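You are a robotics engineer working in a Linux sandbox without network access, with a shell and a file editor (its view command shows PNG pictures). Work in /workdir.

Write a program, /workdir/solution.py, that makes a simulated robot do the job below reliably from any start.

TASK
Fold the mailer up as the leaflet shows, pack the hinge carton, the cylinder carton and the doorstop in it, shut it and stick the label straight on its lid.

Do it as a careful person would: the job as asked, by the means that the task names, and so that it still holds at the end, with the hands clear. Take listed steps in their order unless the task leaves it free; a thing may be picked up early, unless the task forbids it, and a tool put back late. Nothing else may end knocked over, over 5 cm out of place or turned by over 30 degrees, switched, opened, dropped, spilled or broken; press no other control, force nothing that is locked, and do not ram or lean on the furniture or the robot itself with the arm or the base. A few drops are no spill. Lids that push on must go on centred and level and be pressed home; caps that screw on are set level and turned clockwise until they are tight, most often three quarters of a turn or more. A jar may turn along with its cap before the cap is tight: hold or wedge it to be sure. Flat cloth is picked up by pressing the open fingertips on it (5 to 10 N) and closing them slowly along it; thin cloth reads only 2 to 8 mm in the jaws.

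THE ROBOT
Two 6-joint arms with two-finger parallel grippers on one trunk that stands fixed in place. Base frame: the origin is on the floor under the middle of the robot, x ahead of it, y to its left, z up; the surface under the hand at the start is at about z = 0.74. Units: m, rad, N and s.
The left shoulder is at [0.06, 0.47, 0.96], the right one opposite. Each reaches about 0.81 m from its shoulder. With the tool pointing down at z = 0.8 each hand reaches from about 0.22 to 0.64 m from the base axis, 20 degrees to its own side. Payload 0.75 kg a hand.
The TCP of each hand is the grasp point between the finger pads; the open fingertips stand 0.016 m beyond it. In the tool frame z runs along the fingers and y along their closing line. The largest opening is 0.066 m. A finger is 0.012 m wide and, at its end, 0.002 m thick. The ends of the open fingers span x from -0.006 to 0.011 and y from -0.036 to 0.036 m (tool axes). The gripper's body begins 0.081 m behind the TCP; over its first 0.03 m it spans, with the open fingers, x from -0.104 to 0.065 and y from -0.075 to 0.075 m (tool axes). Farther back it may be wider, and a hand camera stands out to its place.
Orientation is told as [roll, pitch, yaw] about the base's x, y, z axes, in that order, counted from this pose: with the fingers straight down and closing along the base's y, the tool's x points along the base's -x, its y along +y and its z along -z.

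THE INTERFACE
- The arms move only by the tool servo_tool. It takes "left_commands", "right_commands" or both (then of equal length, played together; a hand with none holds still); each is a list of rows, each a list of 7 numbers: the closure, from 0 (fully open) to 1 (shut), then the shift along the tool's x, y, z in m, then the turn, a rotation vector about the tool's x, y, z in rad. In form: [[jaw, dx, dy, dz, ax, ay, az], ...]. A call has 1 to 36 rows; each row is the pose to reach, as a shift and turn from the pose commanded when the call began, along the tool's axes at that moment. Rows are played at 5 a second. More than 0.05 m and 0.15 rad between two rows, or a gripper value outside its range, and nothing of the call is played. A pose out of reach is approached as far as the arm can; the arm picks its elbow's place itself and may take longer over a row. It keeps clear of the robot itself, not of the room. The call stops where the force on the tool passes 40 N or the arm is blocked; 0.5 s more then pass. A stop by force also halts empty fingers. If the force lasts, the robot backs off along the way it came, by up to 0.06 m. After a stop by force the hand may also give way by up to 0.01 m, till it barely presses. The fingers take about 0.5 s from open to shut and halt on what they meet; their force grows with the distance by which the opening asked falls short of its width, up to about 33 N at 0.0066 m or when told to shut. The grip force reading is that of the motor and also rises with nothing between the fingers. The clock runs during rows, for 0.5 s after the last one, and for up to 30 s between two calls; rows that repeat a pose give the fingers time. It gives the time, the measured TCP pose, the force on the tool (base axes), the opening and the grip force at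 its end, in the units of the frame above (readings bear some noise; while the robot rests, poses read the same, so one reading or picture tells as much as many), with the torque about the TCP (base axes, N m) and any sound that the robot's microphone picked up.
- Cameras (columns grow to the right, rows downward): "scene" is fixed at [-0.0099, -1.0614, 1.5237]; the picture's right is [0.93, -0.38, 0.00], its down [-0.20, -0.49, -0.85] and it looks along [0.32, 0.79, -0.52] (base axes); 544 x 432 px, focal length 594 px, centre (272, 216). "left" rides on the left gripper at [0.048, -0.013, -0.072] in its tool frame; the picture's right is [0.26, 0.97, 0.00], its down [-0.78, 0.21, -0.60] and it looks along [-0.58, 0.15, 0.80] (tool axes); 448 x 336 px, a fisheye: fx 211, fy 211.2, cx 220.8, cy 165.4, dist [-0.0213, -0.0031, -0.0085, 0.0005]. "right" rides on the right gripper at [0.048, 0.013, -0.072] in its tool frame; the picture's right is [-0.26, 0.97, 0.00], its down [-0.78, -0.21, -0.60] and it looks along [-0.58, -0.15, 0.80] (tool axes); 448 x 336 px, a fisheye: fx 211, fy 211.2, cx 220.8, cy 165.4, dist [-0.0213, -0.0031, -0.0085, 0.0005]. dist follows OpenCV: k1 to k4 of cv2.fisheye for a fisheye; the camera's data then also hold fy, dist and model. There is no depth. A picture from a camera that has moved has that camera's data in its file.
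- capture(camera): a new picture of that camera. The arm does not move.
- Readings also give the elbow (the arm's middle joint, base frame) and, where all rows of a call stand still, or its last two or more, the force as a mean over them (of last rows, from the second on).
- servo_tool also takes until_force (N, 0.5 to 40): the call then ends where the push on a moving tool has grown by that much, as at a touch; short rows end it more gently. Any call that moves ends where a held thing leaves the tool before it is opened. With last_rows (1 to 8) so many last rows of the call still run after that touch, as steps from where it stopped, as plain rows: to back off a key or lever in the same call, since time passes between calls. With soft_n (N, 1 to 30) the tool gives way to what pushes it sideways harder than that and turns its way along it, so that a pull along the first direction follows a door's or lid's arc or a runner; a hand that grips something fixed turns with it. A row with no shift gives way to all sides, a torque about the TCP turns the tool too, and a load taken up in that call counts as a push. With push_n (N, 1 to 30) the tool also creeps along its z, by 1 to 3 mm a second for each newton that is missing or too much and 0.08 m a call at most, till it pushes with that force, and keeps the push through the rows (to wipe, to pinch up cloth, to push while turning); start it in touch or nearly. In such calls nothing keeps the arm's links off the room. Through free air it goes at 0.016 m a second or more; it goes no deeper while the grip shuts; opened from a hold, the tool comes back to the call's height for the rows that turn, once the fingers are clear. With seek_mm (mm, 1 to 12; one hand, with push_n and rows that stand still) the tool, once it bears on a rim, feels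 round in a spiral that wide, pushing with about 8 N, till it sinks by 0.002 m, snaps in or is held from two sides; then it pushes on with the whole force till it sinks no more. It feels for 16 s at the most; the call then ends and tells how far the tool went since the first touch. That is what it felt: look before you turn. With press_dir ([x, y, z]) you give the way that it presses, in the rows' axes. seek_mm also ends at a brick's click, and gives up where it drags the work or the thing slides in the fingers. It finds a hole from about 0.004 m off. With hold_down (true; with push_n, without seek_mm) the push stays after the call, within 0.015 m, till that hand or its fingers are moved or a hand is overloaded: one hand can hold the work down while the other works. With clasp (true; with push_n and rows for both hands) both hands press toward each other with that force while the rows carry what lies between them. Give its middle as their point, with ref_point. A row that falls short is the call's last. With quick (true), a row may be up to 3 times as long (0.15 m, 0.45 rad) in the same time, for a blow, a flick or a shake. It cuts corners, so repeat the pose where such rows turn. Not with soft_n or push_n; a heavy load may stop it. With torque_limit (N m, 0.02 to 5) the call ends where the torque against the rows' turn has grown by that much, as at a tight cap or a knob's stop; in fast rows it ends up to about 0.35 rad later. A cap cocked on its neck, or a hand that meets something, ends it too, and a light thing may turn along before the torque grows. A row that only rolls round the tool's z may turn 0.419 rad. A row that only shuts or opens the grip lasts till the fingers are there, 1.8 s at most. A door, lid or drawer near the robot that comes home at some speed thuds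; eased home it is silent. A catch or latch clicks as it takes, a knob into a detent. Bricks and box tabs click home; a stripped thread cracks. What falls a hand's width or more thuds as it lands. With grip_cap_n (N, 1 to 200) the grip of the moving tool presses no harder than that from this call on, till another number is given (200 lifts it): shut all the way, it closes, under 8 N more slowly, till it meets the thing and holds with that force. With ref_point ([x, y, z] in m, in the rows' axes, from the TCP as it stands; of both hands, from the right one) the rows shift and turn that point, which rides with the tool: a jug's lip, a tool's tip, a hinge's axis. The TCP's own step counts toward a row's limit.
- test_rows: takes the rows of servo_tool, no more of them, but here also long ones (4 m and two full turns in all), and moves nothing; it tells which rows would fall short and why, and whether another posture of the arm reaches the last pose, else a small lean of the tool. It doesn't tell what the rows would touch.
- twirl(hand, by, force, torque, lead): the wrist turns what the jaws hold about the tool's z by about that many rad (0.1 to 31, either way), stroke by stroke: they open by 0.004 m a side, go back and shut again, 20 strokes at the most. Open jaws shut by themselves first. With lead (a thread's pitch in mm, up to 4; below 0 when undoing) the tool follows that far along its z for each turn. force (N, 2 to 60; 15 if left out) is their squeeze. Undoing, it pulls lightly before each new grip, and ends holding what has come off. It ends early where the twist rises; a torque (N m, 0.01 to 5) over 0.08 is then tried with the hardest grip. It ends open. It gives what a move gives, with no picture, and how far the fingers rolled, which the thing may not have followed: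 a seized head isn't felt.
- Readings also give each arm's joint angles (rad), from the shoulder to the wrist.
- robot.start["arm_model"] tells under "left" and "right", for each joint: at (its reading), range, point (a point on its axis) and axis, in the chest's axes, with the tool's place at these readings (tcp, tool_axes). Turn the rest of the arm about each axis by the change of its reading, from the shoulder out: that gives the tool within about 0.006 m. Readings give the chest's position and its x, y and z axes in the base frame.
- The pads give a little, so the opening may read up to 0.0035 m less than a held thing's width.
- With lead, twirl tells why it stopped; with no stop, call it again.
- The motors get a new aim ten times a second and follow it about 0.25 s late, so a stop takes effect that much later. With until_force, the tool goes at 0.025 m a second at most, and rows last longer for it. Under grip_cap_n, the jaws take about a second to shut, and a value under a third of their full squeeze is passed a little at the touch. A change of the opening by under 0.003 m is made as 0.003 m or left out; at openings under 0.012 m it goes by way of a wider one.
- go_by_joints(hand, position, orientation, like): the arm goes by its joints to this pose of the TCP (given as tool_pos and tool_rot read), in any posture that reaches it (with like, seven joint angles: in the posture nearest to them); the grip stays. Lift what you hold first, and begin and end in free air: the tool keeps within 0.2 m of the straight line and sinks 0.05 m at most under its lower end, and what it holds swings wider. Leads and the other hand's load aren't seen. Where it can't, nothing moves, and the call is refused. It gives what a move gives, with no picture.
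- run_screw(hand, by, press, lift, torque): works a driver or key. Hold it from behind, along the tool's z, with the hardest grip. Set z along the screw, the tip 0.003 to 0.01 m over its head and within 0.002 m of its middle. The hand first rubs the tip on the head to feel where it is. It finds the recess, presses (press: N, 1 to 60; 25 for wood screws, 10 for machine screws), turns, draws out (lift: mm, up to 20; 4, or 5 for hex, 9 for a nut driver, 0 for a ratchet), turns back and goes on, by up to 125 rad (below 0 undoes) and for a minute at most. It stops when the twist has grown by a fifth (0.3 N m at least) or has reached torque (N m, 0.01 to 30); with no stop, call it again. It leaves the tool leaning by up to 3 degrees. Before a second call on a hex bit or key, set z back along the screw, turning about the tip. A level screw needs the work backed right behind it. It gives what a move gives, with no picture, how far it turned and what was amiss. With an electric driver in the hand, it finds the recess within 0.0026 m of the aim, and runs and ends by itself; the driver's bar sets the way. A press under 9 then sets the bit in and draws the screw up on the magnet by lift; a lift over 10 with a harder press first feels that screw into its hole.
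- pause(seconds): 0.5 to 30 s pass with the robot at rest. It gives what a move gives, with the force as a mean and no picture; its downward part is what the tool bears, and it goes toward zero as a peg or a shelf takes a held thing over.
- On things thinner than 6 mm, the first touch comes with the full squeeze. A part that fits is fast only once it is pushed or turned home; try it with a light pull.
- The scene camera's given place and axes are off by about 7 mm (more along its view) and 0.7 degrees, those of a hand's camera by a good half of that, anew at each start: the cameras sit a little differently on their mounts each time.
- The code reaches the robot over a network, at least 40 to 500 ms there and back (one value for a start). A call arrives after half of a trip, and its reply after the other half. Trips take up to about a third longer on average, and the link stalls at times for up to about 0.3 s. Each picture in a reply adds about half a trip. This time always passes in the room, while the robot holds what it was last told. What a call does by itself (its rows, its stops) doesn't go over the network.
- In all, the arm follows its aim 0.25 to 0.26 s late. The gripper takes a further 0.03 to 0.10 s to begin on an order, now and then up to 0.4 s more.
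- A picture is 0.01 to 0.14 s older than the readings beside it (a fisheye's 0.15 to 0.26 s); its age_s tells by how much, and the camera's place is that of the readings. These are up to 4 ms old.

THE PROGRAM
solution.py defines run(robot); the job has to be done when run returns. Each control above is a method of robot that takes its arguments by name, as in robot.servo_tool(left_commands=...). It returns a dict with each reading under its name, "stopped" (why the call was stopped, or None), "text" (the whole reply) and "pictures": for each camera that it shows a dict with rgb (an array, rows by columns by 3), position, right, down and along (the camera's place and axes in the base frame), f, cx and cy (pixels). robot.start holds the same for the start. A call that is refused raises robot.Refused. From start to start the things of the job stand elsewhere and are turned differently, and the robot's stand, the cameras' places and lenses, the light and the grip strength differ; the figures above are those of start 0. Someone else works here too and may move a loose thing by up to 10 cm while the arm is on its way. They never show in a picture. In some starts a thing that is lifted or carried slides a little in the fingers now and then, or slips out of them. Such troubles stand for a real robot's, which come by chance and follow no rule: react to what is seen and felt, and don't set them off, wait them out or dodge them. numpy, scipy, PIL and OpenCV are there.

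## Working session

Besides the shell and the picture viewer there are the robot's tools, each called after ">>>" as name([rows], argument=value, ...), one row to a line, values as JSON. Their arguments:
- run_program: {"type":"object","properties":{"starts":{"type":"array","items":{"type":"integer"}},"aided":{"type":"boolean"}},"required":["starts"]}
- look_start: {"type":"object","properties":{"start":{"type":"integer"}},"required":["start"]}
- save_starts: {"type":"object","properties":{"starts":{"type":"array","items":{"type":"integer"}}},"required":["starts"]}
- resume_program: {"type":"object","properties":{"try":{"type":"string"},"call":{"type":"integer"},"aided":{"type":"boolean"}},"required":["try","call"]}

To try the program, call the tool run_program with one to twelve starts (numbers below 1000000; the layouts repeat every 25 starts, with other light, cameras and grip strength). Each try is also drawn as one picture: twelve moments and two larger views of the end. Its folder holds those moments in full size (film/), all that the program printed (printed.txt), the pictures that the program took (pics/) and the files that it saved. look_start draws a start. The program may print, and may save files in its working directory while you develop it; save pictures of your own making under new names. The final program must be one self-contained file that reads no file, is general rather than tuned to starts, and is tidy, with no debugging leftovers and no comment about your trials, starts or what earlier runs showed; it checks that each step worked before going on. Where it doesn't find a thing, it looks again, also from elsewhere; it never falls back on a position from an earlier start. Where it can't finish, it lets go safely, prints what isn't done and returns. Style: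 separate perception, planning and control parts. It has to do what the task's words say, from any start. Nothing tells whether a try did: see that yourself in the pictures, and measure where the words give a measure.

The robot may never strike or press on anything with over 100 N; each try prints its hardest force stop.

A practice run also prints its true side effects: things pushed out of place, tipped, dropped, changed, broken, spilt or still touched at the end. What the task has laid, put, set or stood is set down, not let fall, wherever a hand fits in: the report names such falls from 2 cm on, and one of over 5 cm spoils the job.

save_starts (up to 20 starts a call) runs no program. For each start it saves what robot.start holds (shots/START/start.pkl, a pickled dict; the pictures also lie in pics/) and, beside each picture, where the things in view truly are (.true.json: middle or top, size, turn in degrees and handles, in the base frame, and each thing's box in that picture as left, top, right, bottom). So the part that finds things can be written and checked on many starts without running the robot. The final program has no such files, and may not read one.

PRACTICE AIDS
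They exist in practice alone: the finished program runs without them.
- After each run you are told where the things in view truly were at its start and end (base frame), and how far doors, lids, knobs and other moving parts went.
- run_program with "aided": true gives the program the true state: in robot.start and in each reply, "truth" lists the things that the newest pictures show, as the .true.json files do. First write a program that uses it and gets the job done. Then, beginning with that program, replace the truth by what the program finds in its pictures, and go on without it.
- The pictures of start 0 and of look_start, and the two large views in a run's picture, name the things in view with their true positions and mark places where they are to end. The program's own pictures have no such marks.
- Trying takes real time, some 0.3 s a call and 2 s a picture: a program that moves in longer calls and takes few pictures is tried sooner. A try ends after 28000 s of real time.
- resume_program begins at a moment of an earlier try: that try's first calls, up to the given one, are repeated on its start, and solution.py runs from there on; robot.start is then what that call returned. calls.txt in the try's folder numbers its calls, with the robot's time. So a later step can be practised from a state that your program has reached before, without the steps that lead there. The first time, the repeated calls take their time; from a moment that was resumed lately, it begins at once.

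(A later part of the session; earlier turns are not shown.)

```bash
cd /workdir && sed -n '/== 7/,$p' runs/069_start21/log.txt | cut -c1-200 | grep -v "hold_down\|felt"; echo; sed -n '/== 7/,/again/p' runs/069_start7/log.txt | cut -c1-200; tail -4 runs/069_start7/log.txt | cut -c1-200
```

```text
== 7 roll the left side call 279 t=484 real 405
  [283] drag:325<prepare:310 lr 0.85 0.61 [374.  62.   3.] d[4. 4. 1.] f=53? b=44? LfE=82/79 LbE=84 RfE=85/82 RbE=84
    285 drag:330<prepare:310 lr at[  1. 124.   3.] off[ 1. -1.  5.] o65.7 Fz18
    286 drag:331<prepare:310 lr at[ 1. 60.  3.] off[7. 3. 7.] o65.9 Fz13
  [289] drag:336<prepare:310 lr 0.83 0.59 [373.   6.   0.] d[4. 5. 0.] f=53? b=44? LfE=82/79 LbE=84 RfE=85/77! RbE=84
  [294] see:98<pinch_front:424 r 0.80 [374.   6.   0.] d[5. 5. 0.] f=53 b=44? LfE=82/79 LbE=84 RfE=85/77! RbE=84
  [296] stopped in row 5 (right hand): the held thing left the tool; the commanded pose is now the measured one
    297 pinch_front:426<roll_left_side:448 r at[-65. -56.  40.] off[0. 0. 0.] o8.6 Fz-0
    298 pinch_front:427<roll_left_side:448 r at[-64. -56.  41.] off[2. 2. 5.] o2.1 Fz4
  [300] see:98<roll_left_side:450 l 0.56 [373.   5.  -0.] d[4. 5. 1.] f=88 b=44? LfE=82/79 LbE=85/82 RfE=85/77! RbE=84
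    303 roll_left_side:453 r at[-61. -57.  41.] off[1. 1. 7.] o2.1 Fz18
  [312] inspect:128<roll_left_side:458 lr 0.69 0.75 [376.   1.  -1.] d[4. 5. 1.] f=68 b=48? LfE=82/79 LbE=84 Lo=37 Ltop=0 RfE=84/77 RbE=84
  [314] see:98<roll_left_side:461 r LOST 0.16 [376.   1.  -1.] d[4. 5. 1.] f=68? b=48? LfE=82/79 LbE=84? Lo=37? Ltop=0 RfE=84/77 RbE=84
  [316] see:98<pinch_front:424 l 0.86 [376.   1.  -1.] d[4. 5. 1.] f=68 b=48? LfE=82/79 LbE=84? Lo=37 Ltop=0 RfE=84/77 RbE=84
    319 pinch_front:427<roll_left_side:462 l at[-64.  58.  36.] off[ 2.  0. -0.] o2.3 Fz4
    320 roll_left_side:463 l at[-62.  56.  36.] off[-0. -2.  1.] o2.1 Fz4
    322 roll_left_side:465 r at[  3. -77.  56.] off[2. 4. 8.] o4.7 Fz7
  [325] see:98<roll_left_side:469 l LOST 0.41 [376.   1.  -1.] d[2. 5. 0.] f=86 b=86/90 LfE=82? LbE=84? Lo=25? Ltop=0 RfE=84/77 RbE=84
    328 roll:436<roll_left_side:471 l at[-5. 84. 25.] off[ 2. -2.  5.] o34.4 Fz6
    329 roll:437<roll_left_side:471 l at[-5. 96. 23.] off[ 2. -4.  6.] o8.2 Fz-2
    330 roll:440<roll_left_side:471 l at[-5. 97. 22.] off[ 2. -3.  5.] o8.9 Fz8
  [331] heard: click, click
    331 roll:440<roll_left_side:471 l at[-3. 98. 25.] off[ 4. -2.  8.] o11.0 Fz10
  [339] inspect:128<roll_left_side:474 lr LOST 0.40 0.63 [376.   0.  -0.] d[2. 5. 2.] f=89? b=90? lid=-3 LfE=90 LbE=90 Lo=88 Ltop=80 Li=98 RfE=82/76 RbE=85
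  [345] inspect:128<roll_left_side:474 lr 0.59 0.59 [379.  -1.  -1.] d[5. 4. 1.] f=89? b=91? lid=-3? LfE=90 LbE=90 Lo=90 Ltop=79 Li=98 RfE=79/76 RbE=86/84
== 8 roll the right side call 345 t=599 real 504
  [350] see:98<pinch_wall:342 l 0.68 [378.  -2.  -1.] d[4. 3. 1.] f=89 b=91 lid=-3/-0 LfE=90 LbE=90 Lo=90 Ltop=79 Li=98 RfE=79? RbE=86?
    352 pinch_wall:344<tow:357 l at[-7. 99. 32.] off[ 0. -1.  0.] o8.4 Fz7
    354 tow:359<prepare:310 l at[-20.  97.  33.] off[1. 0. 1.] o8.4 Fz-3
    355 release_wall:349<tow:361 l at[-7. 99. 33.] off[ 0. -1.  1.] o30.4 Fz-4
    356 release_wall:350<tow:361 l at[-16. 100. 105.] off[ 0. -0. -2.] o30.4 Fz-6
  [362] inspect:128<tow:362 lr LOST 0.42 0.55 [366.  -4.   0.] d[4. 4. 0.] f=89 b=91 lid=-3 LfE=89 LbE=90 Lo=90 Ltop=76/81 Li=98 RfE=78 RbE=86/83
  [368] inspect:128<tow:362 lr 0.59 0.60 [366.  -4.  -0.] d[ 4.  4. -0.] f=89? b=91? lid=-3? LfE=89 LbE=90 Lo=90 Ltop=76/81 Li=98 RfE=77 RbE=86/83
  [373] see:98<pinch_wall:342 l 0.67 [367.  -5.   0.] d[5. 3. 0.] f=89 b=91? lid=-3 LfE=89 LbE=90 Lo=90 Ltop=76/81 Li=98 RfE=77 RbE=86?
    375 pinch_wall:344<roll_right_side:480 l at[ -7. 101.  32.] off[-0.  1. -0.] o8.4 Fz8
  [377] see:98<roll_right_side:482 r LOST 0.44 [367.  -5.   0.] d[5. 3. 0.] f=89 b=91 lid=-3 LfE=89 LbE=90 Lo=90 Ltop=76/82 Li=98 RfE=77? RbE=86?
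    378 roll_right_side:483 l at[ -7. 115.  30.] off[ 0.  1. -1.] o8.4 Fz-5
    380 roll_right_side:485 l at[ -6. 104.  33.] off[1. 0. 1.] o8.4 Fz2
    381 roll_right_side:486 l at[-6. 99. 32.] off[ 1. -1.  2.] o8.6 Fz3
    383 roll:436<roll_right_side:487 r at[ -5. -85.  25.] off[2. 2. 5.] o34.6 Fz6
    384 roll:437<roll_right_side:487 r at[ -3. -96.  25.] off[4. 4. 8.] o8.4 Fz1
    385 roll:440<roll_right_side:487 r at[ -4. -97.  24.] off[3. 3. 7.] o8.9 Fz10
  [386] heard: click, click
    386 roll:440<roll_right_side:487 r at[ -2. -97.  25.] off[5. 2. 8.] o11.8 Fz9
    388 release_wall:349<roll_right_side:489 l at[-8. 97. 31.] off[-1. -3.  1.] o30.4 Fz-0
    389 release_wall:350<roll_right_side:489 l at[-19.  96. 104.] off[-0. -1. -2.] o30.4 Fz-4
  [395] inspect:128<roll_right_side:490 lr LOST 0.43 0.57 [365.  -8.  -1.] d[5. 4. 0.] f=89 b=91? lid=-3/-0 LfE=89 LbE=90? Lo=90 Ltop=73/81! Li=98 RfE=90 RbE=90 Ro=90 Rtop=80 Ri=99
  [401] inspect:128<roll_right_side:490 lr LOST 0.59 0.52 [365.  -8.  -0.] d[5. 4. 1.] f=90? b=90? lid=-3? LfE=89 LbE=90? Lo=89 Ltop=73/81! Li=98 RfE=90 RbE=90? Ro=90 Rtop=80 Ri=99
  [407] inspect:128<roll_right_side:490 lr LOST 0.50 0.59 [365.  -8.  -1.] d[5. 4. 0.] f=86? b=91? lid=-3? LfE=89 LbE=90 Lo=89 Ltop=71/81! Li=98 RfE=90 RbE=90 Ro=89 Rtop=77/80 Ri=98
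roll the right side: the mailer is not to be made out
-- again roll the right side
  [412] see:98<pinch_wall:342 l 0.88 [365.  -8.  -1.] d[5. 4. 0.] f=86/89 b=91? lid=-3/-0 LfE=89 LbE=90 Lo=89 Ltop=70/81! Li=98 RfE=90? RbE=90? Ro=89? Rtop=78/80 Ri=98?
    414 pinch_wall:344<roll_right_side:480 l at[ -7. 101.  31.] off[ 0.  2. -1.] o8.4 Fz4
  [416] see:98<roll_right_side:482 r LOST 0.47 [365.  -8.  -1.] d[5. 2. 0.] f=86/89 b=91 lid=-3/-0 LfE=89 LbE=90 Lo=89 Ltop=70/82! Li=98 RfE=90? RbE=90? Ro=89? Rtop=78? Ri=98?
    417 roll_right_side:483 l at[ -7. 113.  31.] off[ 0.  0. -1.] o8.4 Fz-5
    419 roll_right_side:485 l at[ -7. 103.  32.] off[ 0.  0. -1.] o8.4 Fz1
    420 roll_right_side:486 l at[ -6. 100.  32.] off[ 1. -0.  2.] o8.4 Fz2
    422 roll:436<roll_right_side:487 r at[ -7. -84.  21.] off[-0.  2.  1.] o35.9 Fz3
    423 roll:437<roll_right_side:487 r at[ -8. -98.  15.] off[-1.  2. -2.] o8.4 Fz0
    424 roll:440<roll_right_side:487 r at[ -7. -98.  18.] off[-0.  1.  1.] o8.7 Fz3
    425 roll:440<roll_right_side:487 r at[ -4. -97.  24.] off[3. 3. 7.] o10.3 Fz10
    426 roll:440<roll_right_side:487 r at[-10. -99.  13.] off[-3.  1. -4.] o8.9 Fz-7
    427 roll:440<roll_right_side:487 r at[ -4. -98.  24.] off[3. 2. 7.] o10.3 Fz10
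    429 release_wall:349<roll_right_side:489 l at[-4. 99. 31.] off[ 3. -1.  2.] o30.4 Fz-0
    430 release_wall:350<roll_right_side:489 l at[-16.  98. 105.] off[ 0. -1. -1.] o30.4 Fz-5
  [436] inspect:128<roll_right_side:490 lr LOST 0.48 0.54 [365.  -8.  -0.] d[4. 4. 1.] f=84/89 b=91? lid=-3 LfE=88 LbE=90? Lo=90 Ltop=67/81! Li=99 RfE=90 RbE=90 Ro=90 Rtop=80/84 Ri=99/95
  [442] inspect:128<roll_right_side:490 lr LOST 0.56 0.50 [366.  -8.  -1.] d[5. 4. 0.] f=88? b=90? lid=-3? LfE=88 LbE=90? Lo=89 Ltop=67/81! Li=99 RfE=90 RbE=90? Ro=90 Rtop=80/84 Ri=99/95
  [448] inspect:128<roll_right_side:490 lr LOST 0.54 0.59 [366.  -8.  -1.] d[5. 4. 0.] f=87? b=91? lid=-3? LfE=88 LbE=90 Lo=89 Ltop=65/81! Li=99 RfE=90 RbE=90? Ro=89 Rtop=77/84 Ri=98/95
roll the right side: the mailer is not to be made out
== end FAILED at roll the right side call 448 t=766 real 656

== 7 roll the left side call 250 t=481 real 393
  [255] see:98<pinch_front:424 r 0.86 [392.  62.  -7.] d[-2.  4. -0.] f=50 b=44? LfE=83/79 LbE=84 RfE=87/84 RbE=88/84
    258 pinch_front:427<roll_left_side:448 r at[-58. -56.  43.] off[8. 2. 7.] o3.2 Fz6
  [260] see:98<roll_left_side:450 l 0.67 [400.  61.  -7.] d[-3.  5.  0.] f=87/82 b=44? LfE=83/79 LbE=84 RfE=87/84 RbE=87/84
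    261 roll_left_side:451 r at[-61. -59.  80.] off[ 0. -1. -4.] o2.3 Fz-5
    263 roll_left_side:453 r at[-60. -55.  43.] off[ 2.  3. 10.] o2.5 Fz16
  [272] inspect:128<roll_left_side:458 lr 0.74 0.79 [406.  59.  -8.] d[-1.  5.  0.] f=65 b=46? LfE=83/80 LbE=84 Lo=37 Ltop=0 RfE=86/84 RbE=85
  [274] see:98<roll_left_side:461 r LOST 0.32 [406.  59.  -8.] d[-1.  5.  0.] f=65? b=46? LfE=83/80 LbE=84? Lo=37? Ltop=0 RfE=86/84 RbE=85
  [276] see:98<pinch_front:424 l 0.85 [408.  58.  -7.] d[1. 4. 1.] f=65 b=46? LfE=83/80 LbE=84? Lo=37 Ltop=0 RfE=86/84 RbE=85
    279 pinch_front:427<roll_left_side:462 l at[-61.  55.  38.] off[ 5. -3.  2.] o2.1 Fz4
    280 roll_left_side:463 l at[-61.  55.  38.] off[ 0. -3.  4.] o2.1 Fz5
    282 roll_left_side:465 r at[ -0. -77.  54.] off[-1.  3.  7.] o3.4 Fz6
  [285] see:98<roll_left_side:469 l LOST 0.45 [408.  58.  -7.] d[-1.  1.  2.] f=86 b=86/92 LfE=83? LbE=84? Lo=25? RfE=86/83 RbE=85
  [288] stopped in row 15 (left hand): the held thing left the tool; the commanded pose is now the measured one
    289 roll:436<roll_left_side:471 r at[  0. -79.  54.] off[-0.  2.  7.] o3.2 Fz9
    289 roll:436<roll_left_side:471 l at[-5. 85. 23.] off[0. 0. 0.] o35.9 Fz0
    290 roll:437<roll_left_side:471 l at[-4. 96. 22.] off[ 3. -3.  6.] o8.2 Fz1
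    291 roll:440<roll_left_side:471 l at[-5. 97. 21.] off[ 2. -2.  4.] o9.0 Fz9
  [292] heard: click, click
    292 roll:440<roll_left_side:471 l at[-3. 97. 22.] off[ 4. -2.  5.] o12.0 Fz10
  [300] inspect:128<roll_left_side:474 lr LOST 0.43 0.63 [405.  57.  -8.] d[-2.  4.  0.] f=90? b=92? lid=-4? LfE=90 LbE=90 Lo=90 Ltop=79 Li=98 RfE=85/82 RbE=86
  [306] inspect:128<roll_left_side:474 lr LOST 0.36 0.55 [405.  58.  -8.] d[-2.  5.  0.] f=87? b=92? lid=-4? LfE=90 LbE=90 Lo=90 Ltop=79 Li=98 RfE=83 RbE=86
  [312] inspect:128<roll_left_side:474 lr LOST 0.52 0.67 [407.  57.  -8.] d[ 0.  4. -0.] f=85? b=92? lid=-2? LfE=89 LbE=90? Lo=88 Ltop=77/80 Li=97 RfE=83 RbE=86
roll the left side: the mailer is not to be made out
-- again roll the left side
  [340] inspect:128<roll_left_side:458 lr LOST 0.22 0.57 [407.  57.  -8.] d[-2.  4.  0.] f=89? b=92? lid=-3? LfE=89 LbE=90 Lo=24/90! Ltop=78 Li=97 RfE=81 RbE=86
  [346] inspect:128<roll_left_side:458 lr LOST 0.30 0.66 [408.  56.  -8.] d[-1.  3. -0.] f=87? b=92? lid=-2? LfE=88 LbE=89? Lo=30/90! Ltop=77/80 Li=97 RfE=80 RbE=85
roll the left side: the mailer is not to be made out
== end FAILED at roll the left side call 346 t=667 real 546
```

```bash
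cd /workdir; wc -l src/*.py dev/*.py; cat src/e_job.py
```

```text
   369 src/a_geometry.py
   558 src/b_perception.py
   220 src/c_control.py
   623 src/d_planning.py
   620 src/e_job.py
    27 dev/cam.py
    66 dev/check.py
    43 dev/dry.py
    35 dev/errfit.py
    63 dev/flatfit.py
   116 dev/harness.py
    88 dev/job.py
    31 dev/kin0.py
    30 dev/layouts.py
     7 dev/mosaic.py
    12 dev/sel.py
    14 dev/sites.py
    73 dev/steps.py
     8 dev/surveys.py
  3003 total


# ======================================================================================
# The job
# ======================================================================================

class Worker:
    """What the robot knows of the bench, and the moves of its hands over it."""

    def __init__(self, robot):
        self.rig = Rig(robot)
        self.things = [Thing("hinge carton", (85, 52, 18), "blue"), Thing("cylinder carton", (75, 42, 20), "yellow"),
                       Thing("doorstop", (38, 38, 20), "red", taper=0.7)]
        self.label = Thing("label", (80, 62, 0), "white", level=0.075)
        self.fixed = []

    @property
    def estimator(self):
        return self.rig.estimator

    @property
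    def mailer(self):
        return self.estimator.mailer

    def loose(self, but=None):
        """The things that lie on the table."""
        return [thing for thing in self.things if thing is not but and thing.place is not None and thing.level == 0]

    def placed(self, hand, hold):
        """A hold laid out for the left hand in the mailer's frame, for either hand in the base frame."""
        return hold.sided(hand).moved(self.mailer.base)

    def obstacles(self, hand, but=None, loaded=False):
        other = self.rig.arms[OTHER[hand]]
        return Obstacles([self.mailer.cloud(), arm_cloud(self.estimator, other.hand, other.q, other.opening),
                          *self.fixed, *map(thing_cloud, self.loose(but))], loaded)

    def travel(self, hand, goal, load=None):
        """Take a hand through free air to a hold in the base frame."""
        arm, end = self.rig.arms[hand], self.estimator.joints_for(hand, goal)
        if end is None:
            raise Setback(f"the {hand} arm cannot reach {np.round(goal.p, 3)}")
        obstacles = self.obstacles(hand, load, load is not None)
        for margin in (0.022, 0.012, 0.005):
            route = find_route(self.estimator, hand, arm.q, end, arm.opening if load else goal.opening, obstacles, margin)
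            if route:
                return self.check(self.rig.follow(hand, route, goal.opening, carrying=load is not None))
        raise Setback(f"the {hand} hand finds no free way to {np.round(goal.p, 3)}")

    def goto(self, hand, hold):
        self.travel(hand, self.placed(hand, hold))

    def move(self, hand, holds, speed=0.14, newtons=0, **options):
        """Take a hand straight through holds in the base frame, bearing down with a force if one is given."""
        if newtons:
            holds, options["touching"] = [self.rig.pressing(hand, hold, newtons) for hold in holds], True
        self.check(self.rig.move({hand: holds}, speed, **options))

    def stroke(self, hand, holds, speed=0.14, newtons=0, **options):
        self.move(hand, [self.placed(hand, hold) for hold in holds], speed, newtons, **options)

    @staticmethod
    def check(stop):
        if stop:
            raise Setback(stop)

    def rise(self, hand, by=0.07):
        self.move(hand, [self.rig.aim(hand).shifted(EZ * by)])

    def let_go(self):
        """After a setback: open whatever grips, and back both hands out of the work."""
        for hand in HANDS:
            hold = self.rig.tip(hand)
            hold = hold.opened(min(hold.opening + 0.016, MAX_OPENING))
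            if self.obstacles(hand).clearance(hold) < 0.025:
                self.rig.grip(hand, closure(hold.opening), grip_cap_n=200)
                for way in ([hold.backed(0.05), hold.backed(0.06).shifted(EZ * 0.04)], [hold.shifted(EZ * 0.06)]):
                    if self.rig.joint_path(hand, way):
                        self.rig.move({hand: way}, 0.06)
                        break

    def observe(self, views, shift=0.02):
        """Fit the mailer to views, searching for it if need be. Return whether it was found."""
        before = self.estimator.x, self.estimator.P
        for reach in (0, shift, 0.06):
            self.estimator.x, self.estimator.P = before[0].copy(), before[1].copy()
            if reach:
                self.estimator.search(views, reach, reach * 5)
            if min(self.estimator.observe(view) for view in views) > 0.55:
                return True
        self.estimator.x, self.estimator.P = before
        return False

    def see(self, hand, slide=0.004):
        """Align a hand with the mailer by its own camera. Tell if the mailer has moved since the hand set out."""
        before = self.mailer.base
        self.estimator.loosen(slide, slide * 5)
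        self.observe([self.rig.look(hand)])
        shift, spin = before.gap(self.mailer.base)
        if shift > 0.02 or spin > 8 * DEG:
            raise Setback("the mailer has moved")

    def view_from(self, hand, holds):
        """A picture from the first of some holds that the hand can get to."""
        for hold in holds:
            goal = self.placed(hand, hold)
            if slack(self.estimator, hand, [goal]) > 0.1 and self.obstacles(hand).clearance(goal) > 0.02:
                try:
                    self.travel(hand, goal)
                    break
                except Setback:
                    continue
        self.rig.wait()
        return self.rig.look(hand)

    def inspect(self, doubtful, viewpoints=VIEWPOINTS):
        """Look the mailer over with both hands. `doubtful` lists the angles that some creases may have."""
        for k in range(3):
            views = [self.view_from(hand, viewpoints[k:] + VIEWPOINTS) for hand in HANDS]
            self.estimator.search(views, 0.012 + 0.02 * k, 0.08 + 0.08 * k)
            self.estimator.loosen(creases={name: 3 for name in HINGES if abs(self.mailer.degrees(name)) > 3})
            self.estimator.loosen(creases={name: 15 for name in doubtful})
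            for view in views:
                self.estimator.observe(view)
            for name, angles in doubtful.items():
                self.estimator.scan(views, name, angles)
            self.estimator.loosen(0.003, DEG)
            if self.observe(views):
                return views
        raise Setback("the mailer is not to be made out")


class Job(Worker):
    """The steps of the work. Each is checked by eye, and tried again if it has not worked."""

    TRIES = 4
    SLOTS = {"hinge carton": 38, "cylinder carton": -43, "doorstop": -6}

    def __init__(self, robot):
        super().__init__(robot)
        self.done, self.sites, self.table = [], None, None

    def steps(self):
        """Each step's name, and a function that has one go at it and tells whether it has worked."""
        steps = {"find everything": self.survey}
        for wall in ("back", "front"):
            steps[f"fold the {wall} wall"] = functools.partial(self.fold_wall, wall)
        for hand in HANDS:
            for wall in ("front", "back"):
                steps[f"fold the {hand} {wall} ear"] = functools.partial(self.fold_ear, hand, wall)
        steps["roll the left side"], steps["roll the right side"] = self.roll_left_side, self.roll_right_side
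        for thing in self.things:
            steps[f"pack the {thing.name}"] = functools.partial(self.pack, thing)
        for hand in HANDS:
            steps[f"fold the {hand} wing"] = functools.partial(self.fold_wing, hand)
        return {**steps, "fold the tuck flap": self.fold_tuck, "shut the lid": self.shut_lid,
                "stick the label on": self.stick_label}

    def achieve(self, name, step):
        for attempt in range(self.TRIES):
            try:
                if step(attempt):
                    return True
            except Setback as setback:
                print(f"{name}: {setback}")
                self.let_go()
        return False

    def work(self):
        for name, step in self.steps().items():
            if name not in self.done:
                if not self.achieve(name, step):
                    break
                self.done.append(name)
        return [name for name in self.steps() if name not in self.done]

    @contextlib.contextmanager
    def changing(self, outcome, doubtful=None, viewpoints=VIEWPOINTS):
        """Round a piece of handling that should bring creases to the angles in `outcome`: afterwards,
        also after a setback, the hands come away and look at what has become of the mailer."""
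        before = {name: self.mailer.degrees(name) for name in outcome}
        try:
            yield
        except Setback as setback:
            print(f"setback: {setback}")
            self.let_go()
        self.estimator.expect(outcome, 6)
        spans = {name: sorted((before[name], outcome[name])) for name in outcome}
        self.inspect({**{name: np.arange(low - 10, high + 15, 5) for name, (low, high) in spans.items()},
                      **(doubtful or {})}, viewpoints)

    # ---- finding things ----

    def survey(self, attempt):
        """Find the blank, calibrate the arms on it, then find everything else."""
        self.rig.reset_calibration()
        rig, estimator = self.rig, self.estimator
        views = [rig.view(name, data) for name, data in rig.robot.start["pictures"].items() if not attempt]
        for hold in LOOKOUTS:
            hold = hold.shifted(EY * 0.06 * (0, 1, -1, 0)[attempt]).moved(on_table(0, 0, 0))
            self.check(rig.move({hand: [hold.sided(hand)] for hand in HANDS}, rest=2))
            views += [rig.look(hand) for hand in HANDS]
        place, _ = match_blank(views, np.arange(-60, 61, 5) * DEG, within((0.32, 0), 0.32))
        estimator.expect_place(place, 0.03, 0.1)
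        frame = on_table(np.clip(place[0], 0.33, 0.37), np.clip(place[1], -0.05, 0.05), place[2] * 0.3)
        close, shares = [], []
        for k, hold in enumerate(CALIBRATION):
            self.check(rig.move({hand: [hold.sided(hand).moved(frame)] for hand in HANDS}, rest=2))
            for hand in HANDS:
                close.append(rig.look(hand))
                shares.append((estimator.observe_flat if k < 2 else estimator.observe)(close[-1]))
        if sorted(shares)[attempt] < 0.55:
            return False
        for hand in HANDS:
            estimator.fit_fingers([view for view in close if view.name == hand])
        estimator.fix_calibration()
        views += close
        for view in views:
            estimator.place(view)
        for thing in self.things:
            thing.find(views, lambda x, y: (x > 0.15) & (x < 0.8) & (y > -0.1) & (y < 0.7))
        self.label.find(views, lambda x, y: (x > 0.2) & (x < 0.75) & (y > -0.65) & (y < -0.08))
        if any(thing.place is None for thing in self.things + [self.label]):
            return False
        self.label.place[2] = wrap(self.label.place[2], np.pi)
        self.fixed = [leaflet_cloud(find_leaflet(views)[0]), feeder_cloud(self.label.place)]
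        self.table, self.sites = TableTop(views), Sites(estimator, STEPS, self.fixed)
        return True

    def relocate(self, thing, views):
        """Find a thing on the table: where it was, near there, or anywhere. Tell whether it has stayed put."""
        before, thing.level = thing.place, 0.0
        if thing.fit(views, before) > 0.6 or thing.find(views, within(before, 0.14)) > 0.55:
            return np.linalg.norm(thing.place[:2] - before[:2]) < 0.015 and abs(wrap(thing.place[2] - before[2], np.pi)) < 0.2
        for hold in LOOKOUTS + SEARCHES:
            self.travel("left", hold.moved(on_table(0, 0, 0)))
            self.rig.wait()
            views = views + [self.rig.look("left")]
            if thing.find(views, lambda x, y: (x > 0.15) & (np.abs(y) < 0.75)) > 0.55:
                return False
        raise Setback(f"the {thing.name} is nowhere to be seen")

    # ---- moving things ----

    def pick(self, thing):
        """Take a thing off the table with the left hand. Return the grasp, and its pitch if it suits the box."""
        for _ in range(5):
            obstacles = Obstacles([*self.fixed, *map(thing_cloud, self.loose(thing)), self.mailer.cloud()])
            choice = choose_grasp(self.estimator, thing, obstacles)
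            if choice is None:
                raise Setback(f"the {thing.name} is out of reach")
            grasp, before = choice[0], thing.pose
            self.travel("left", grasp.moved(before).shifted(EZ * 0.07))
            self.rig.wait()
            if not self.relocate(thing, [self.rig.look("left")]):
                continue
            there = min((grasp.moved(thing.pose @ Pose(R=turn(EZ * half))) for half in (0, np.pi)),
                        key=lambda hold: hold.gap(self.rig.tip("left"))[1])
            self.move("left", [there.shifted(EZ * 0.028)])
            self.rig.settle("left", there.shifted(EZ * 0.028))
            self.move("left", [there], 0.06, rest=1)
            if abs(self.rig.grip("left", SHUT, grip_cap_n=10) - thing.size[1] + 0.002) < 0.005:
                self.move("left", [there.opened(0).shifted(EZ * 0.035)], 0.08, carrying=True)
                return choice
            self.move("left", [there, there.shifted(EZ * 0.07)], grip_cap_n=200)
        raise Setback(f"the {thing.name} is not to be gripped")

    def put(self, thing, hold, above):
        """Carry the thing in hand to a hold, coming down from a height, and set it down there."""
        hold = hold.opened(0)
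        try:
            self.travel("left", hold.shifted(EZ * above), thing)
            self.move("left", [hold.shifted(EZ * 0.022)], 0.1, carrying=True)
        except Setback:
            thing.place = np.r_[self.rig.tip("left").p[:2], thing.place[2]]
            raise
        self.rig.settle("left", hold.shifted(EZ * 0.022))
        self.move("left", [hold], 0.04, touching=True, rest=1)
        hold = hold.opened(min(thing.size[1] + 0.007, MAX_OPENING))
        self.move("left", [hold.shifted(EZ * 0.002)], 0.5, rest=2, grip_cap_n=200)
        self.move("left", [hold.shifted(EZ * 0.03), hold.shifted(EZ * max(above, 0.06))], 0.1)

    def park(self, thing, grasp, course):
        """Set the thing in hand down where it is out of the way, and easy to pick up for packing."""
        others = cKDTree(np.vstack([*self.fixed, *map(thing_cloud, self.loose(thing))]))

        def room(points):
            return np.minimum(room_for(course, self.mailer.place, points), others.query(points)[0])

        place = parking_place(self.estimator, thing, grasp, room, self.table)
        self.put(thing, grasp.moved(on_table(*place)), 0.035)
        thing.place = place

    def clear_way(self, course):
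        for _ in range(2 * len(self.things)):
            rooms = {thing: room_for(course, self.mailer.place, thing_cloud(thing)).min() for thing in self.loose()}
< truncated lines 318-331 >
...ite)
        raise Setback("the mailer does not come to a place where the hands reach it")

    def drag(self, site):
        """Both hands bear on the card and slide it over the table."""
        for share in (1, 0.6, 0.3):
            places = between(self.mailer.place, self.mailer.place + (site - self.mailer.place) * share)
            pads = {hand: choose_pad(self.estimator, hand, self.mailer, places, self.fixed) for hand in HANDS}
            if None not in pads.values():
                break
        else:
            raise Setback("the hands find no place to bear on the card")
        for hand in HANDS:
            self.goto(hand, pads[hand].shifted(EZ * 0.05))
        self.estimator.loosen(0.004, 0.02)
        self.observe([self.rig.look(hand) for hand in HANDS])
        places = between(self.mailer.place, places[-1])
        paths = {hand: [pads[hand].sided(hand).moved(on_table(*place)) for place in places] for hand in HANDS}
        self.check(self.rig.move({hand: [path[0].shifted(EZ * 0.01)] for hand, path in paths.items()}))
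        paths = {hand: [self.rig.pressing(hand, hold, 10) for hold in path] for hand, path in paths.items()}
        self.check(self.rig.move({hand: path[:1] for hand, path in paths.items()}, 0.03, touching=True))
        self.check(self.rig.move({hand: path[1:] for hand, path in paths.items()}, 0.05, touching=True, spin=0.25))
        self.check(self.rig.move({hand: [self.rig.tip(hand).shifted(EZ * 0.07)] for hand in HANDS}, 0.1, rest=2))
        self.estimator.expect_place(places[-1], 0.01, 0.05)
        views = [self.rig.look(hand) for hand in HANDS]
        self.estimator.search(views, 0.015, 0.08)
        if not self.observe(views):
            self.inspect({})

    def pinch_wall(self, pinch):
        """The left hand takes the finished double wall."""
        self.goto("left", pinch.opened(0.04).backed(0.075))
        self.see("left")
        self.stroke("left", [pinch.opened(0.04).backed(0.04), pinch.opened(0.03)], 0.1)
        if not 0.004 < self.rig.grip("left", SHUT, grip_cap_n=200) < 0.016:
            raise Setback("the double wall is not between the fingers")

    def release_wall(self):
        hold = self.rig.tip("left").opened(0.03)
        self.rig.grip("left", closure(hold.opening))
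        self.move("left", [hold.backed(0.075)])

    def tow(self, site):
        """The left hand takes the double wall and slides the mailer over the table."""
        places = between(self.mailer.place, site)
        pinch = max(WALL_PINCHES, key=lambda hold: slack(self.estimator, "left", [hold], table_frames(places)).min())
        self.view_from("right", VIEWPOINTS[2:] + VIEWPOINTS)
        self.pinch_wall(pinch)
        self.travel("right", LOOKOUTS[0].sided("right").moved(on_table(0, 0, 0)))
        self.move("left", [pinch.moved(on_table(*place)) for place in places[1:]], 0.06, spin=0.3, rest=1)
        self.estimator.expect_place(site, 0.005, 0.05)
        self.release_wall()
        self.inspect({})

    # ---- folding the tray ----

    def hold_down(self, hand, hold, newtons):
        self.goto(hand, hold.shifted(EZ * 0.07))
        self.see(hand)
        self.stroke(hand, [hold.shifted(EZ * 0.01)])
        self.stroke(hand, [hold], 0.03, 10)
        self.rig.felt(hand, TABLE_Z + CARD)
        self.stroke(hand, [hold], 0.03, newtons)

    def fold_wall(self, wall, attempt):
        work = self.prepare(wall)
        hand, ear = work.hand, f"{work.hand} {wall} ear"
        self.view_from(hand, VIEWPOINTS)
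        self.hold_down(OTHER[hand], work.holder, 15)
        self.goto(hand, work.approach[0])
        self.see(hand)
        with self.changing({wall: 62, ear: -5}, {ear: range(-30, 41, 5), **({"lid": range(-20, 11, 5)} if wall == "back" else {})}):
            self.stroke(hand, work.approach[1:])
            self.stroke(hand, work.touch, 0.02, touching=True)
            self.stroke(hand, [work.rock[0].opened(MAX_OPENING)], 0.05, 11)
            self.rig.grip(hand, closure(work.rock[0].opening), grip_cap_n=3)
            self.stroke(hand, work.rock[1:], newtons=11, spin=0.5)
            self.stroke(hand, work.clear, grip_cap_n=200)
            self.estimator.expect({ear: 6}, 6)
            self.see(hand, 0.003)
            self.goto(hand, work.scoop[0])
            self.stroke(hand, work.scoop[1:2])
            self.stroke(hand, [resting(work.scoop[1], 0)], 0.02, 6)
            self.rig.felt(hand, TABLE_Z)
            self.stroke(hand, [resting(work.scoop[1], 5)], 0.04)
            self.stroke(hand, work.scoop[2:], 0.03, touching=True)
            self.stroke(hand, work.lift, 0.04, rest=2)
            self.stroke(hand, work.fold, 0.05, spin=0.4, touching=True)
            self.stroke(hand, work.ease, 0.05, spin=0.4)
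            self.stroke(hand, work.leave, 0.08)
            self.estimator.expect({wall: 62}, 6)
            self.rise(OTHER[hand])
        return self.mailer.degrees(wall) > 45

    def fold_ear(self, hand, wall, attempt):
        ear = f"{hand} {wall} ear"
        work = self.prepare(ear)
        self.view_from(hand, VIEWPOINTS)
        self.hold_down(OTHER[hand], work.holder, 12)
        angle = self.mailer.degrees(wall) - (4 if wall == "front" else 8)
        there, back = work.stroke(angle, 164 + 5 * attempt)
        self.goto(hand, there[0])
        self.see(hand)
        with self.changing({ear: 83}):
            self.stroke(hand, there[1:], 0.07)
            self.stroke(hand, back, 0.12)
            self.estimator.expect({ear: 83}, 6)
            self.rise(OTHER[hand])
        return self.mailer.degrees(ear) > 80 - 2 * attempt

    def pinch_front(self, hand):
        """Take the front wall from above and stand it up."""
        way = front_take(-61.5 - 63 * np.cos(self.mailer.angle["front"]))
        self.goto(hand, way[0])
        self.see(hand)
        self.stroke(hand, way[1:2])
        self.stroke(hand, way[2:], 0.06)
        if not 0.0006 < self.rig.grip(hand, SHUT, grip_cap_n=20) < 0.006:
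            raise Setback("the front wall is not between the fingers")
        self.estimator.expect({"front": 88}, 2)

    def roll(self, hand):
        """Stand a side up, roll it over the ears and work its tabs into their slots. Tell whether they clicked."""
        side = SIDE_FOLD
        self.rig.heard = ""
        self.stroke(hand, side.stand, 0.07)
        self.stroke(hand, side.roll, 0.045, touching=True, grip_cap_n=200)
        self.stroke(hand, side.squeeze, 0.03, touching=True, rest=3)
        for hold in side.rock:
            if "click" not in self.rig.heard:
                self.stroke(hand, [hold], spin=0.15, touching=True, rest=2)
        self.stroke(hand, side.squeeze[1:] + side.leave)
        return "click" in self.rig.heard

    def roll_left_side(self, attempt):
        self.prepare("left side")
        side, front = SIDE_FOLD, self.mailer.degrees("front")
        self.view_from("left", VIEWPOINTS)
        self.pinch_front("right")
        self.goto("left", side.first_scoop[0])
        self.see("left")
        self.stroke("right", [front_hold(z=84)])
        self.stroke("left", side.first_scoop[1:], 0.06)
        self.stroke("right", [front_hold()], 0.05, 3)
        self.stroke("left", side.crease, 0.08)
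        self.stroke("left", side.back_off, 0.1)
        self.stroke("right", front_leave(-80), 0.1, grip_cap_n=200)
        self.estimator.expect({"front": front + 5, "left outer": 37}, 8)
        self.inspect({})
        clamp = side.clamping(self.mailer.degrees("back") - 4)
        self.goto("right", clamp[0])
        self.see("right")
        self.pinch_front("left")
        self.stroke("left", [front_hold()], 0.03, 2)
        self.stroke("right", clamp[1:2])
        self.stroke("right", clamp[2:], 0.03, 7, rest=1)
        self.stroke("left", front_leave(-64), 0.1, grip_cap_n=200)
        self.estimator.expect({"front": 86, "back": 86, "left outer": 25}, 6)
        self.goto("left", side.low_scoop[0])
        self.see("left")
        self.stroke("left", side.low_scoop[1:], 0.06)
        clicked = self.roll("left")
        self.estimator.expect(HALF_TRAY, 2)
        self.stroke("right", [clamp[-1].shifted(EZ * 0.03), clamp[-1].shifted(EZ * 0.07 + EY * 0.05)])
        self.inspect({})
        return clicked

    def roll_right_side(self, attempt):
        work, side = self.prepare("right side"), SIDE_FOLD
        self.view_from("right", VIEWPOINTS)
        self.pinch_wall(work.pinch)
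        self.goto("right", side.high_scoop[0])
        self.see("right")
        self.stroke("left", work.tilt, spin=0.3, touching=True)
        self.stroke("right", side.high_scoop[1:], 0.08)
        self.stroke("left", work.tilt[-2::-1], spin=0.25, touching=True)
        self.stroke("left", [work.pinch], 0.03, 3)
        clicked = self.roll("right")
        self.estimator.expect(rolled_side("right"), 2)
        self.release_wall()
        self.inspect({})
        return clicked

    # ---- packing ----

    def pack(self, thing, attempt):
        course = self.sites.course("box", self.mailer.place)
        self.prepare("box")
        self.travel("right", LOOKOUTS[0].sided("right").moved(on_table(0, 0, 0)))
        if thing.round:
            self.goto("left", in_box(-6, 90))
            self.see("left")
            self.stroke("left", [in_box(-6, 30)])
            self.stroke("left", [in_box(-6, 8)], 0.06)
            self.stroke("left", [in_box(-6, 8, 52)], 0.04, rest=2)
            self.stroke("left", [in_box(-6, 10, 42), in_box(-6, 100, 42)])
        grasp, pitch = self.pick(thing)
        if pitch is None:
            self.park(thing, grasp, course)
            grasp, pitch = self.pick(thing)
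        self.estimator.loosen(0.004, 0.02)
        slot = in_box(self.SLOTS[thing.name], 4 + CARD / MM, 0, pitch or 8)
        self.move("left", [self.rig.aim("left").shifted(EZ * 0.05)], carrying=True)
        self.put(thing, self.placed("left", slot), 0.095)
        thing.level, thing.place = CARD, np.r_[self.placed("left", slot).p[:2], self.mailer.place[2]]
        view = self.view_from("left", [in_box(0, 130, 66).shifted(-EX * 0.01)])
        return thing.fit([view], thing.place) > 0.4

    # ---- shutting the lid ----

    def pinch_lid(self, hand):
        way = top_pinch(0)
        self.goto(hand, way[0])
        self.see(hand)
        self.stroke(hand, way[1:])
        self.rig.settle(hand, self.placed(hand, way[-1]))
        if not 0.0006 < self.rig.grip(hand, SHUT, grip_cap_n=200) < 0.006:
            raise Setback("the lid is not between the fingers")
        self.estimator.expect({"lid": 0, "tuck": 0}, 2)

    def release_lid(self, hand):
        self.stroke(hand, [hold.opened(0.04) for hold in top_pinch(0)[::-1]], 0.2)

    def fold_wing(self, hand, attempt):
        wing = f"{hand} wing"
        self.prepare("box")
        self.view_from(hand, VIEWPOINTS)
        self.pinch_lid(OTHER[hand])
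        there, back = wing_sweep(174 + 3 * attempt)
        self.goto(hand, there[0])
        self.see(hand)
        with self.changing({wing: 85}):
            self.stroke(hand, there[1:], 0.07)
            self.stroke(hand, back, 0.12)
            self.estimator.expect({wing: 85}, 6)
            self.release_lid(OTHER[hand])
        return self.mailer.degrees(wing) > 80 - 2 * attempt

    def fold_tuck(self, attempt):
        self.pinch_lid("left")
        self.goto("right", TUCK_TAKE[0])
        self.see("right")
        with self.changing({"lid": 27, "tuck": 42}, viewpoints=[TUCK_VIEW]):
            self.stroke("right", TUCK_TAKE[1:], 0.06)
            self.rig.settle("right", self.placed("right", TUCK_TAKE[-1]))
            if not 0.0006 < self.rig.grip("right", SHUT) < 0.006:
                raise Setback("the tuck flap is not between the fingers")
            self.release_lid("left")
            self.goto("left", at((-10, 200, 190), leaning(-70, 35, -90), 0))
            self.stroke("right", TUCK_FOLD, 0.06, spin=0.45, touching=True, rest=1)
            self.stroke("right", TUCK_LEAVE[:1], rest=1)
            self.stroke("right", TUCK_LEAVE[1:], 0.08)
        return self.mailer.degrees("tuck") > 28

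    def shut_lid(self, attempt):
        self.goto("left", BACKSTOP[0])
        self.stroke("left", BACKSTOP[1:], 0.04, touching=True, rest=1)
        self.see("right", 0.003)
        fold, shut = lid_cradle(self.mailer.degrees("lid"), 45)
        self.goto("right", fold[0])
        with self.changing({"lid": 91, "tuck": 89}):
            self.stroke("right", fold[1:] + shut[:2], 0.04, touching=True)
            self.stroke("right", shut[2:], 0.03, 6, rest=2)
            self.stroke("right", [shut[2].backed(0.06)], 0.06)
            self.estimator.expect(SHUT_LID, 2)
            self.stroke("left", [BACKSTOP[0], BACKSTOP[0].backed(0.06)], 0.06)
        return self.mailer.degrees("lid") > 84

    # ---- the label ----

    def stick_label(self, attempt):
        label, level = self.label, self.label.level / MM
        grip = choose_label_grip(self.estimator, label, self.mailer.base)
        under, pinch, peel = grip.take(level)
        self.travel("right", under[0].shifted(EZ * 0.06 - EX * 0.02).moved(on_table(*label.place)))
        self.rig.wait()
        label.fit([self.rig.look("right")], label.place)
        feeder = on_table(*label.place)
        self.move("right", [under[0].shifted(-EX * 0.012).moved(feeder)], 0.08)
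        self.move("right", [hold.moved(feeder) for hold in under], 0.04, rest=1)
        self.move("right", [hold.moved(feeder) for hold in pinch], 0.03, rest=3)
        self.move("right", [hold.moved(feeder) for hold in peel], 0.04)
        over, down = grip.lay(LID_LEVEL)
        self.view_from("left", [at((90, 190, 130), leaning(-110, 30, -110))])
        self.travel("right", over.shifted(EZ * 0.045).moved(self.mailer.base @ LABEL_SPOT), label)
        self.see("right")
        spot = self.mailer.base @ LABEL_SPOT
        self.move("right", [over.moved(spot)], 0.06)
        self.rig.settle("right", over.moved(spot))
        self.move("right", [hold.moved(spot) for hold in down], 0.03, touching=True, rest=1)
        self.travel("left", LID_HOLD.shifted(EZ * 0.035).moved(spot))
        self.move("left", [LID_HOLD.shifted(EZ * 0.01).moved(spot)])
        self.move("left", [LID_HOLD.moved(spot)], 0.03, 10)
        self.move("right", [hold.moved(spot) for hold in grip.leave(LID_LEVEL)], 0.03)
        self.rise("left", 0.05)
        self.view_from("left", VIEWPOINTS[1:])
        self.see("left")
        spot = self.mailer.base @ LABEL_SPOT
        self.travel("right", DABS[0].shifted(EZ * 0.03).moved(spot))
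        for dab in DABS:
            dab = dab.moved(spot)
            self.move("right", [dab.shifted(EZ * 0.012)], 0.1)
            self.move("right", [dab], 0.04, 5)
            self.move("right", [dab.shifted(EZ * 0.012)], 0.06)
        self.inspect({})
        return True


def run(robot):
    undone = Job(robot).work()
    print(f"Not done: {', '.join(undone)}." if undone else "The mailer is folded, packed, shut and labelled.")
```

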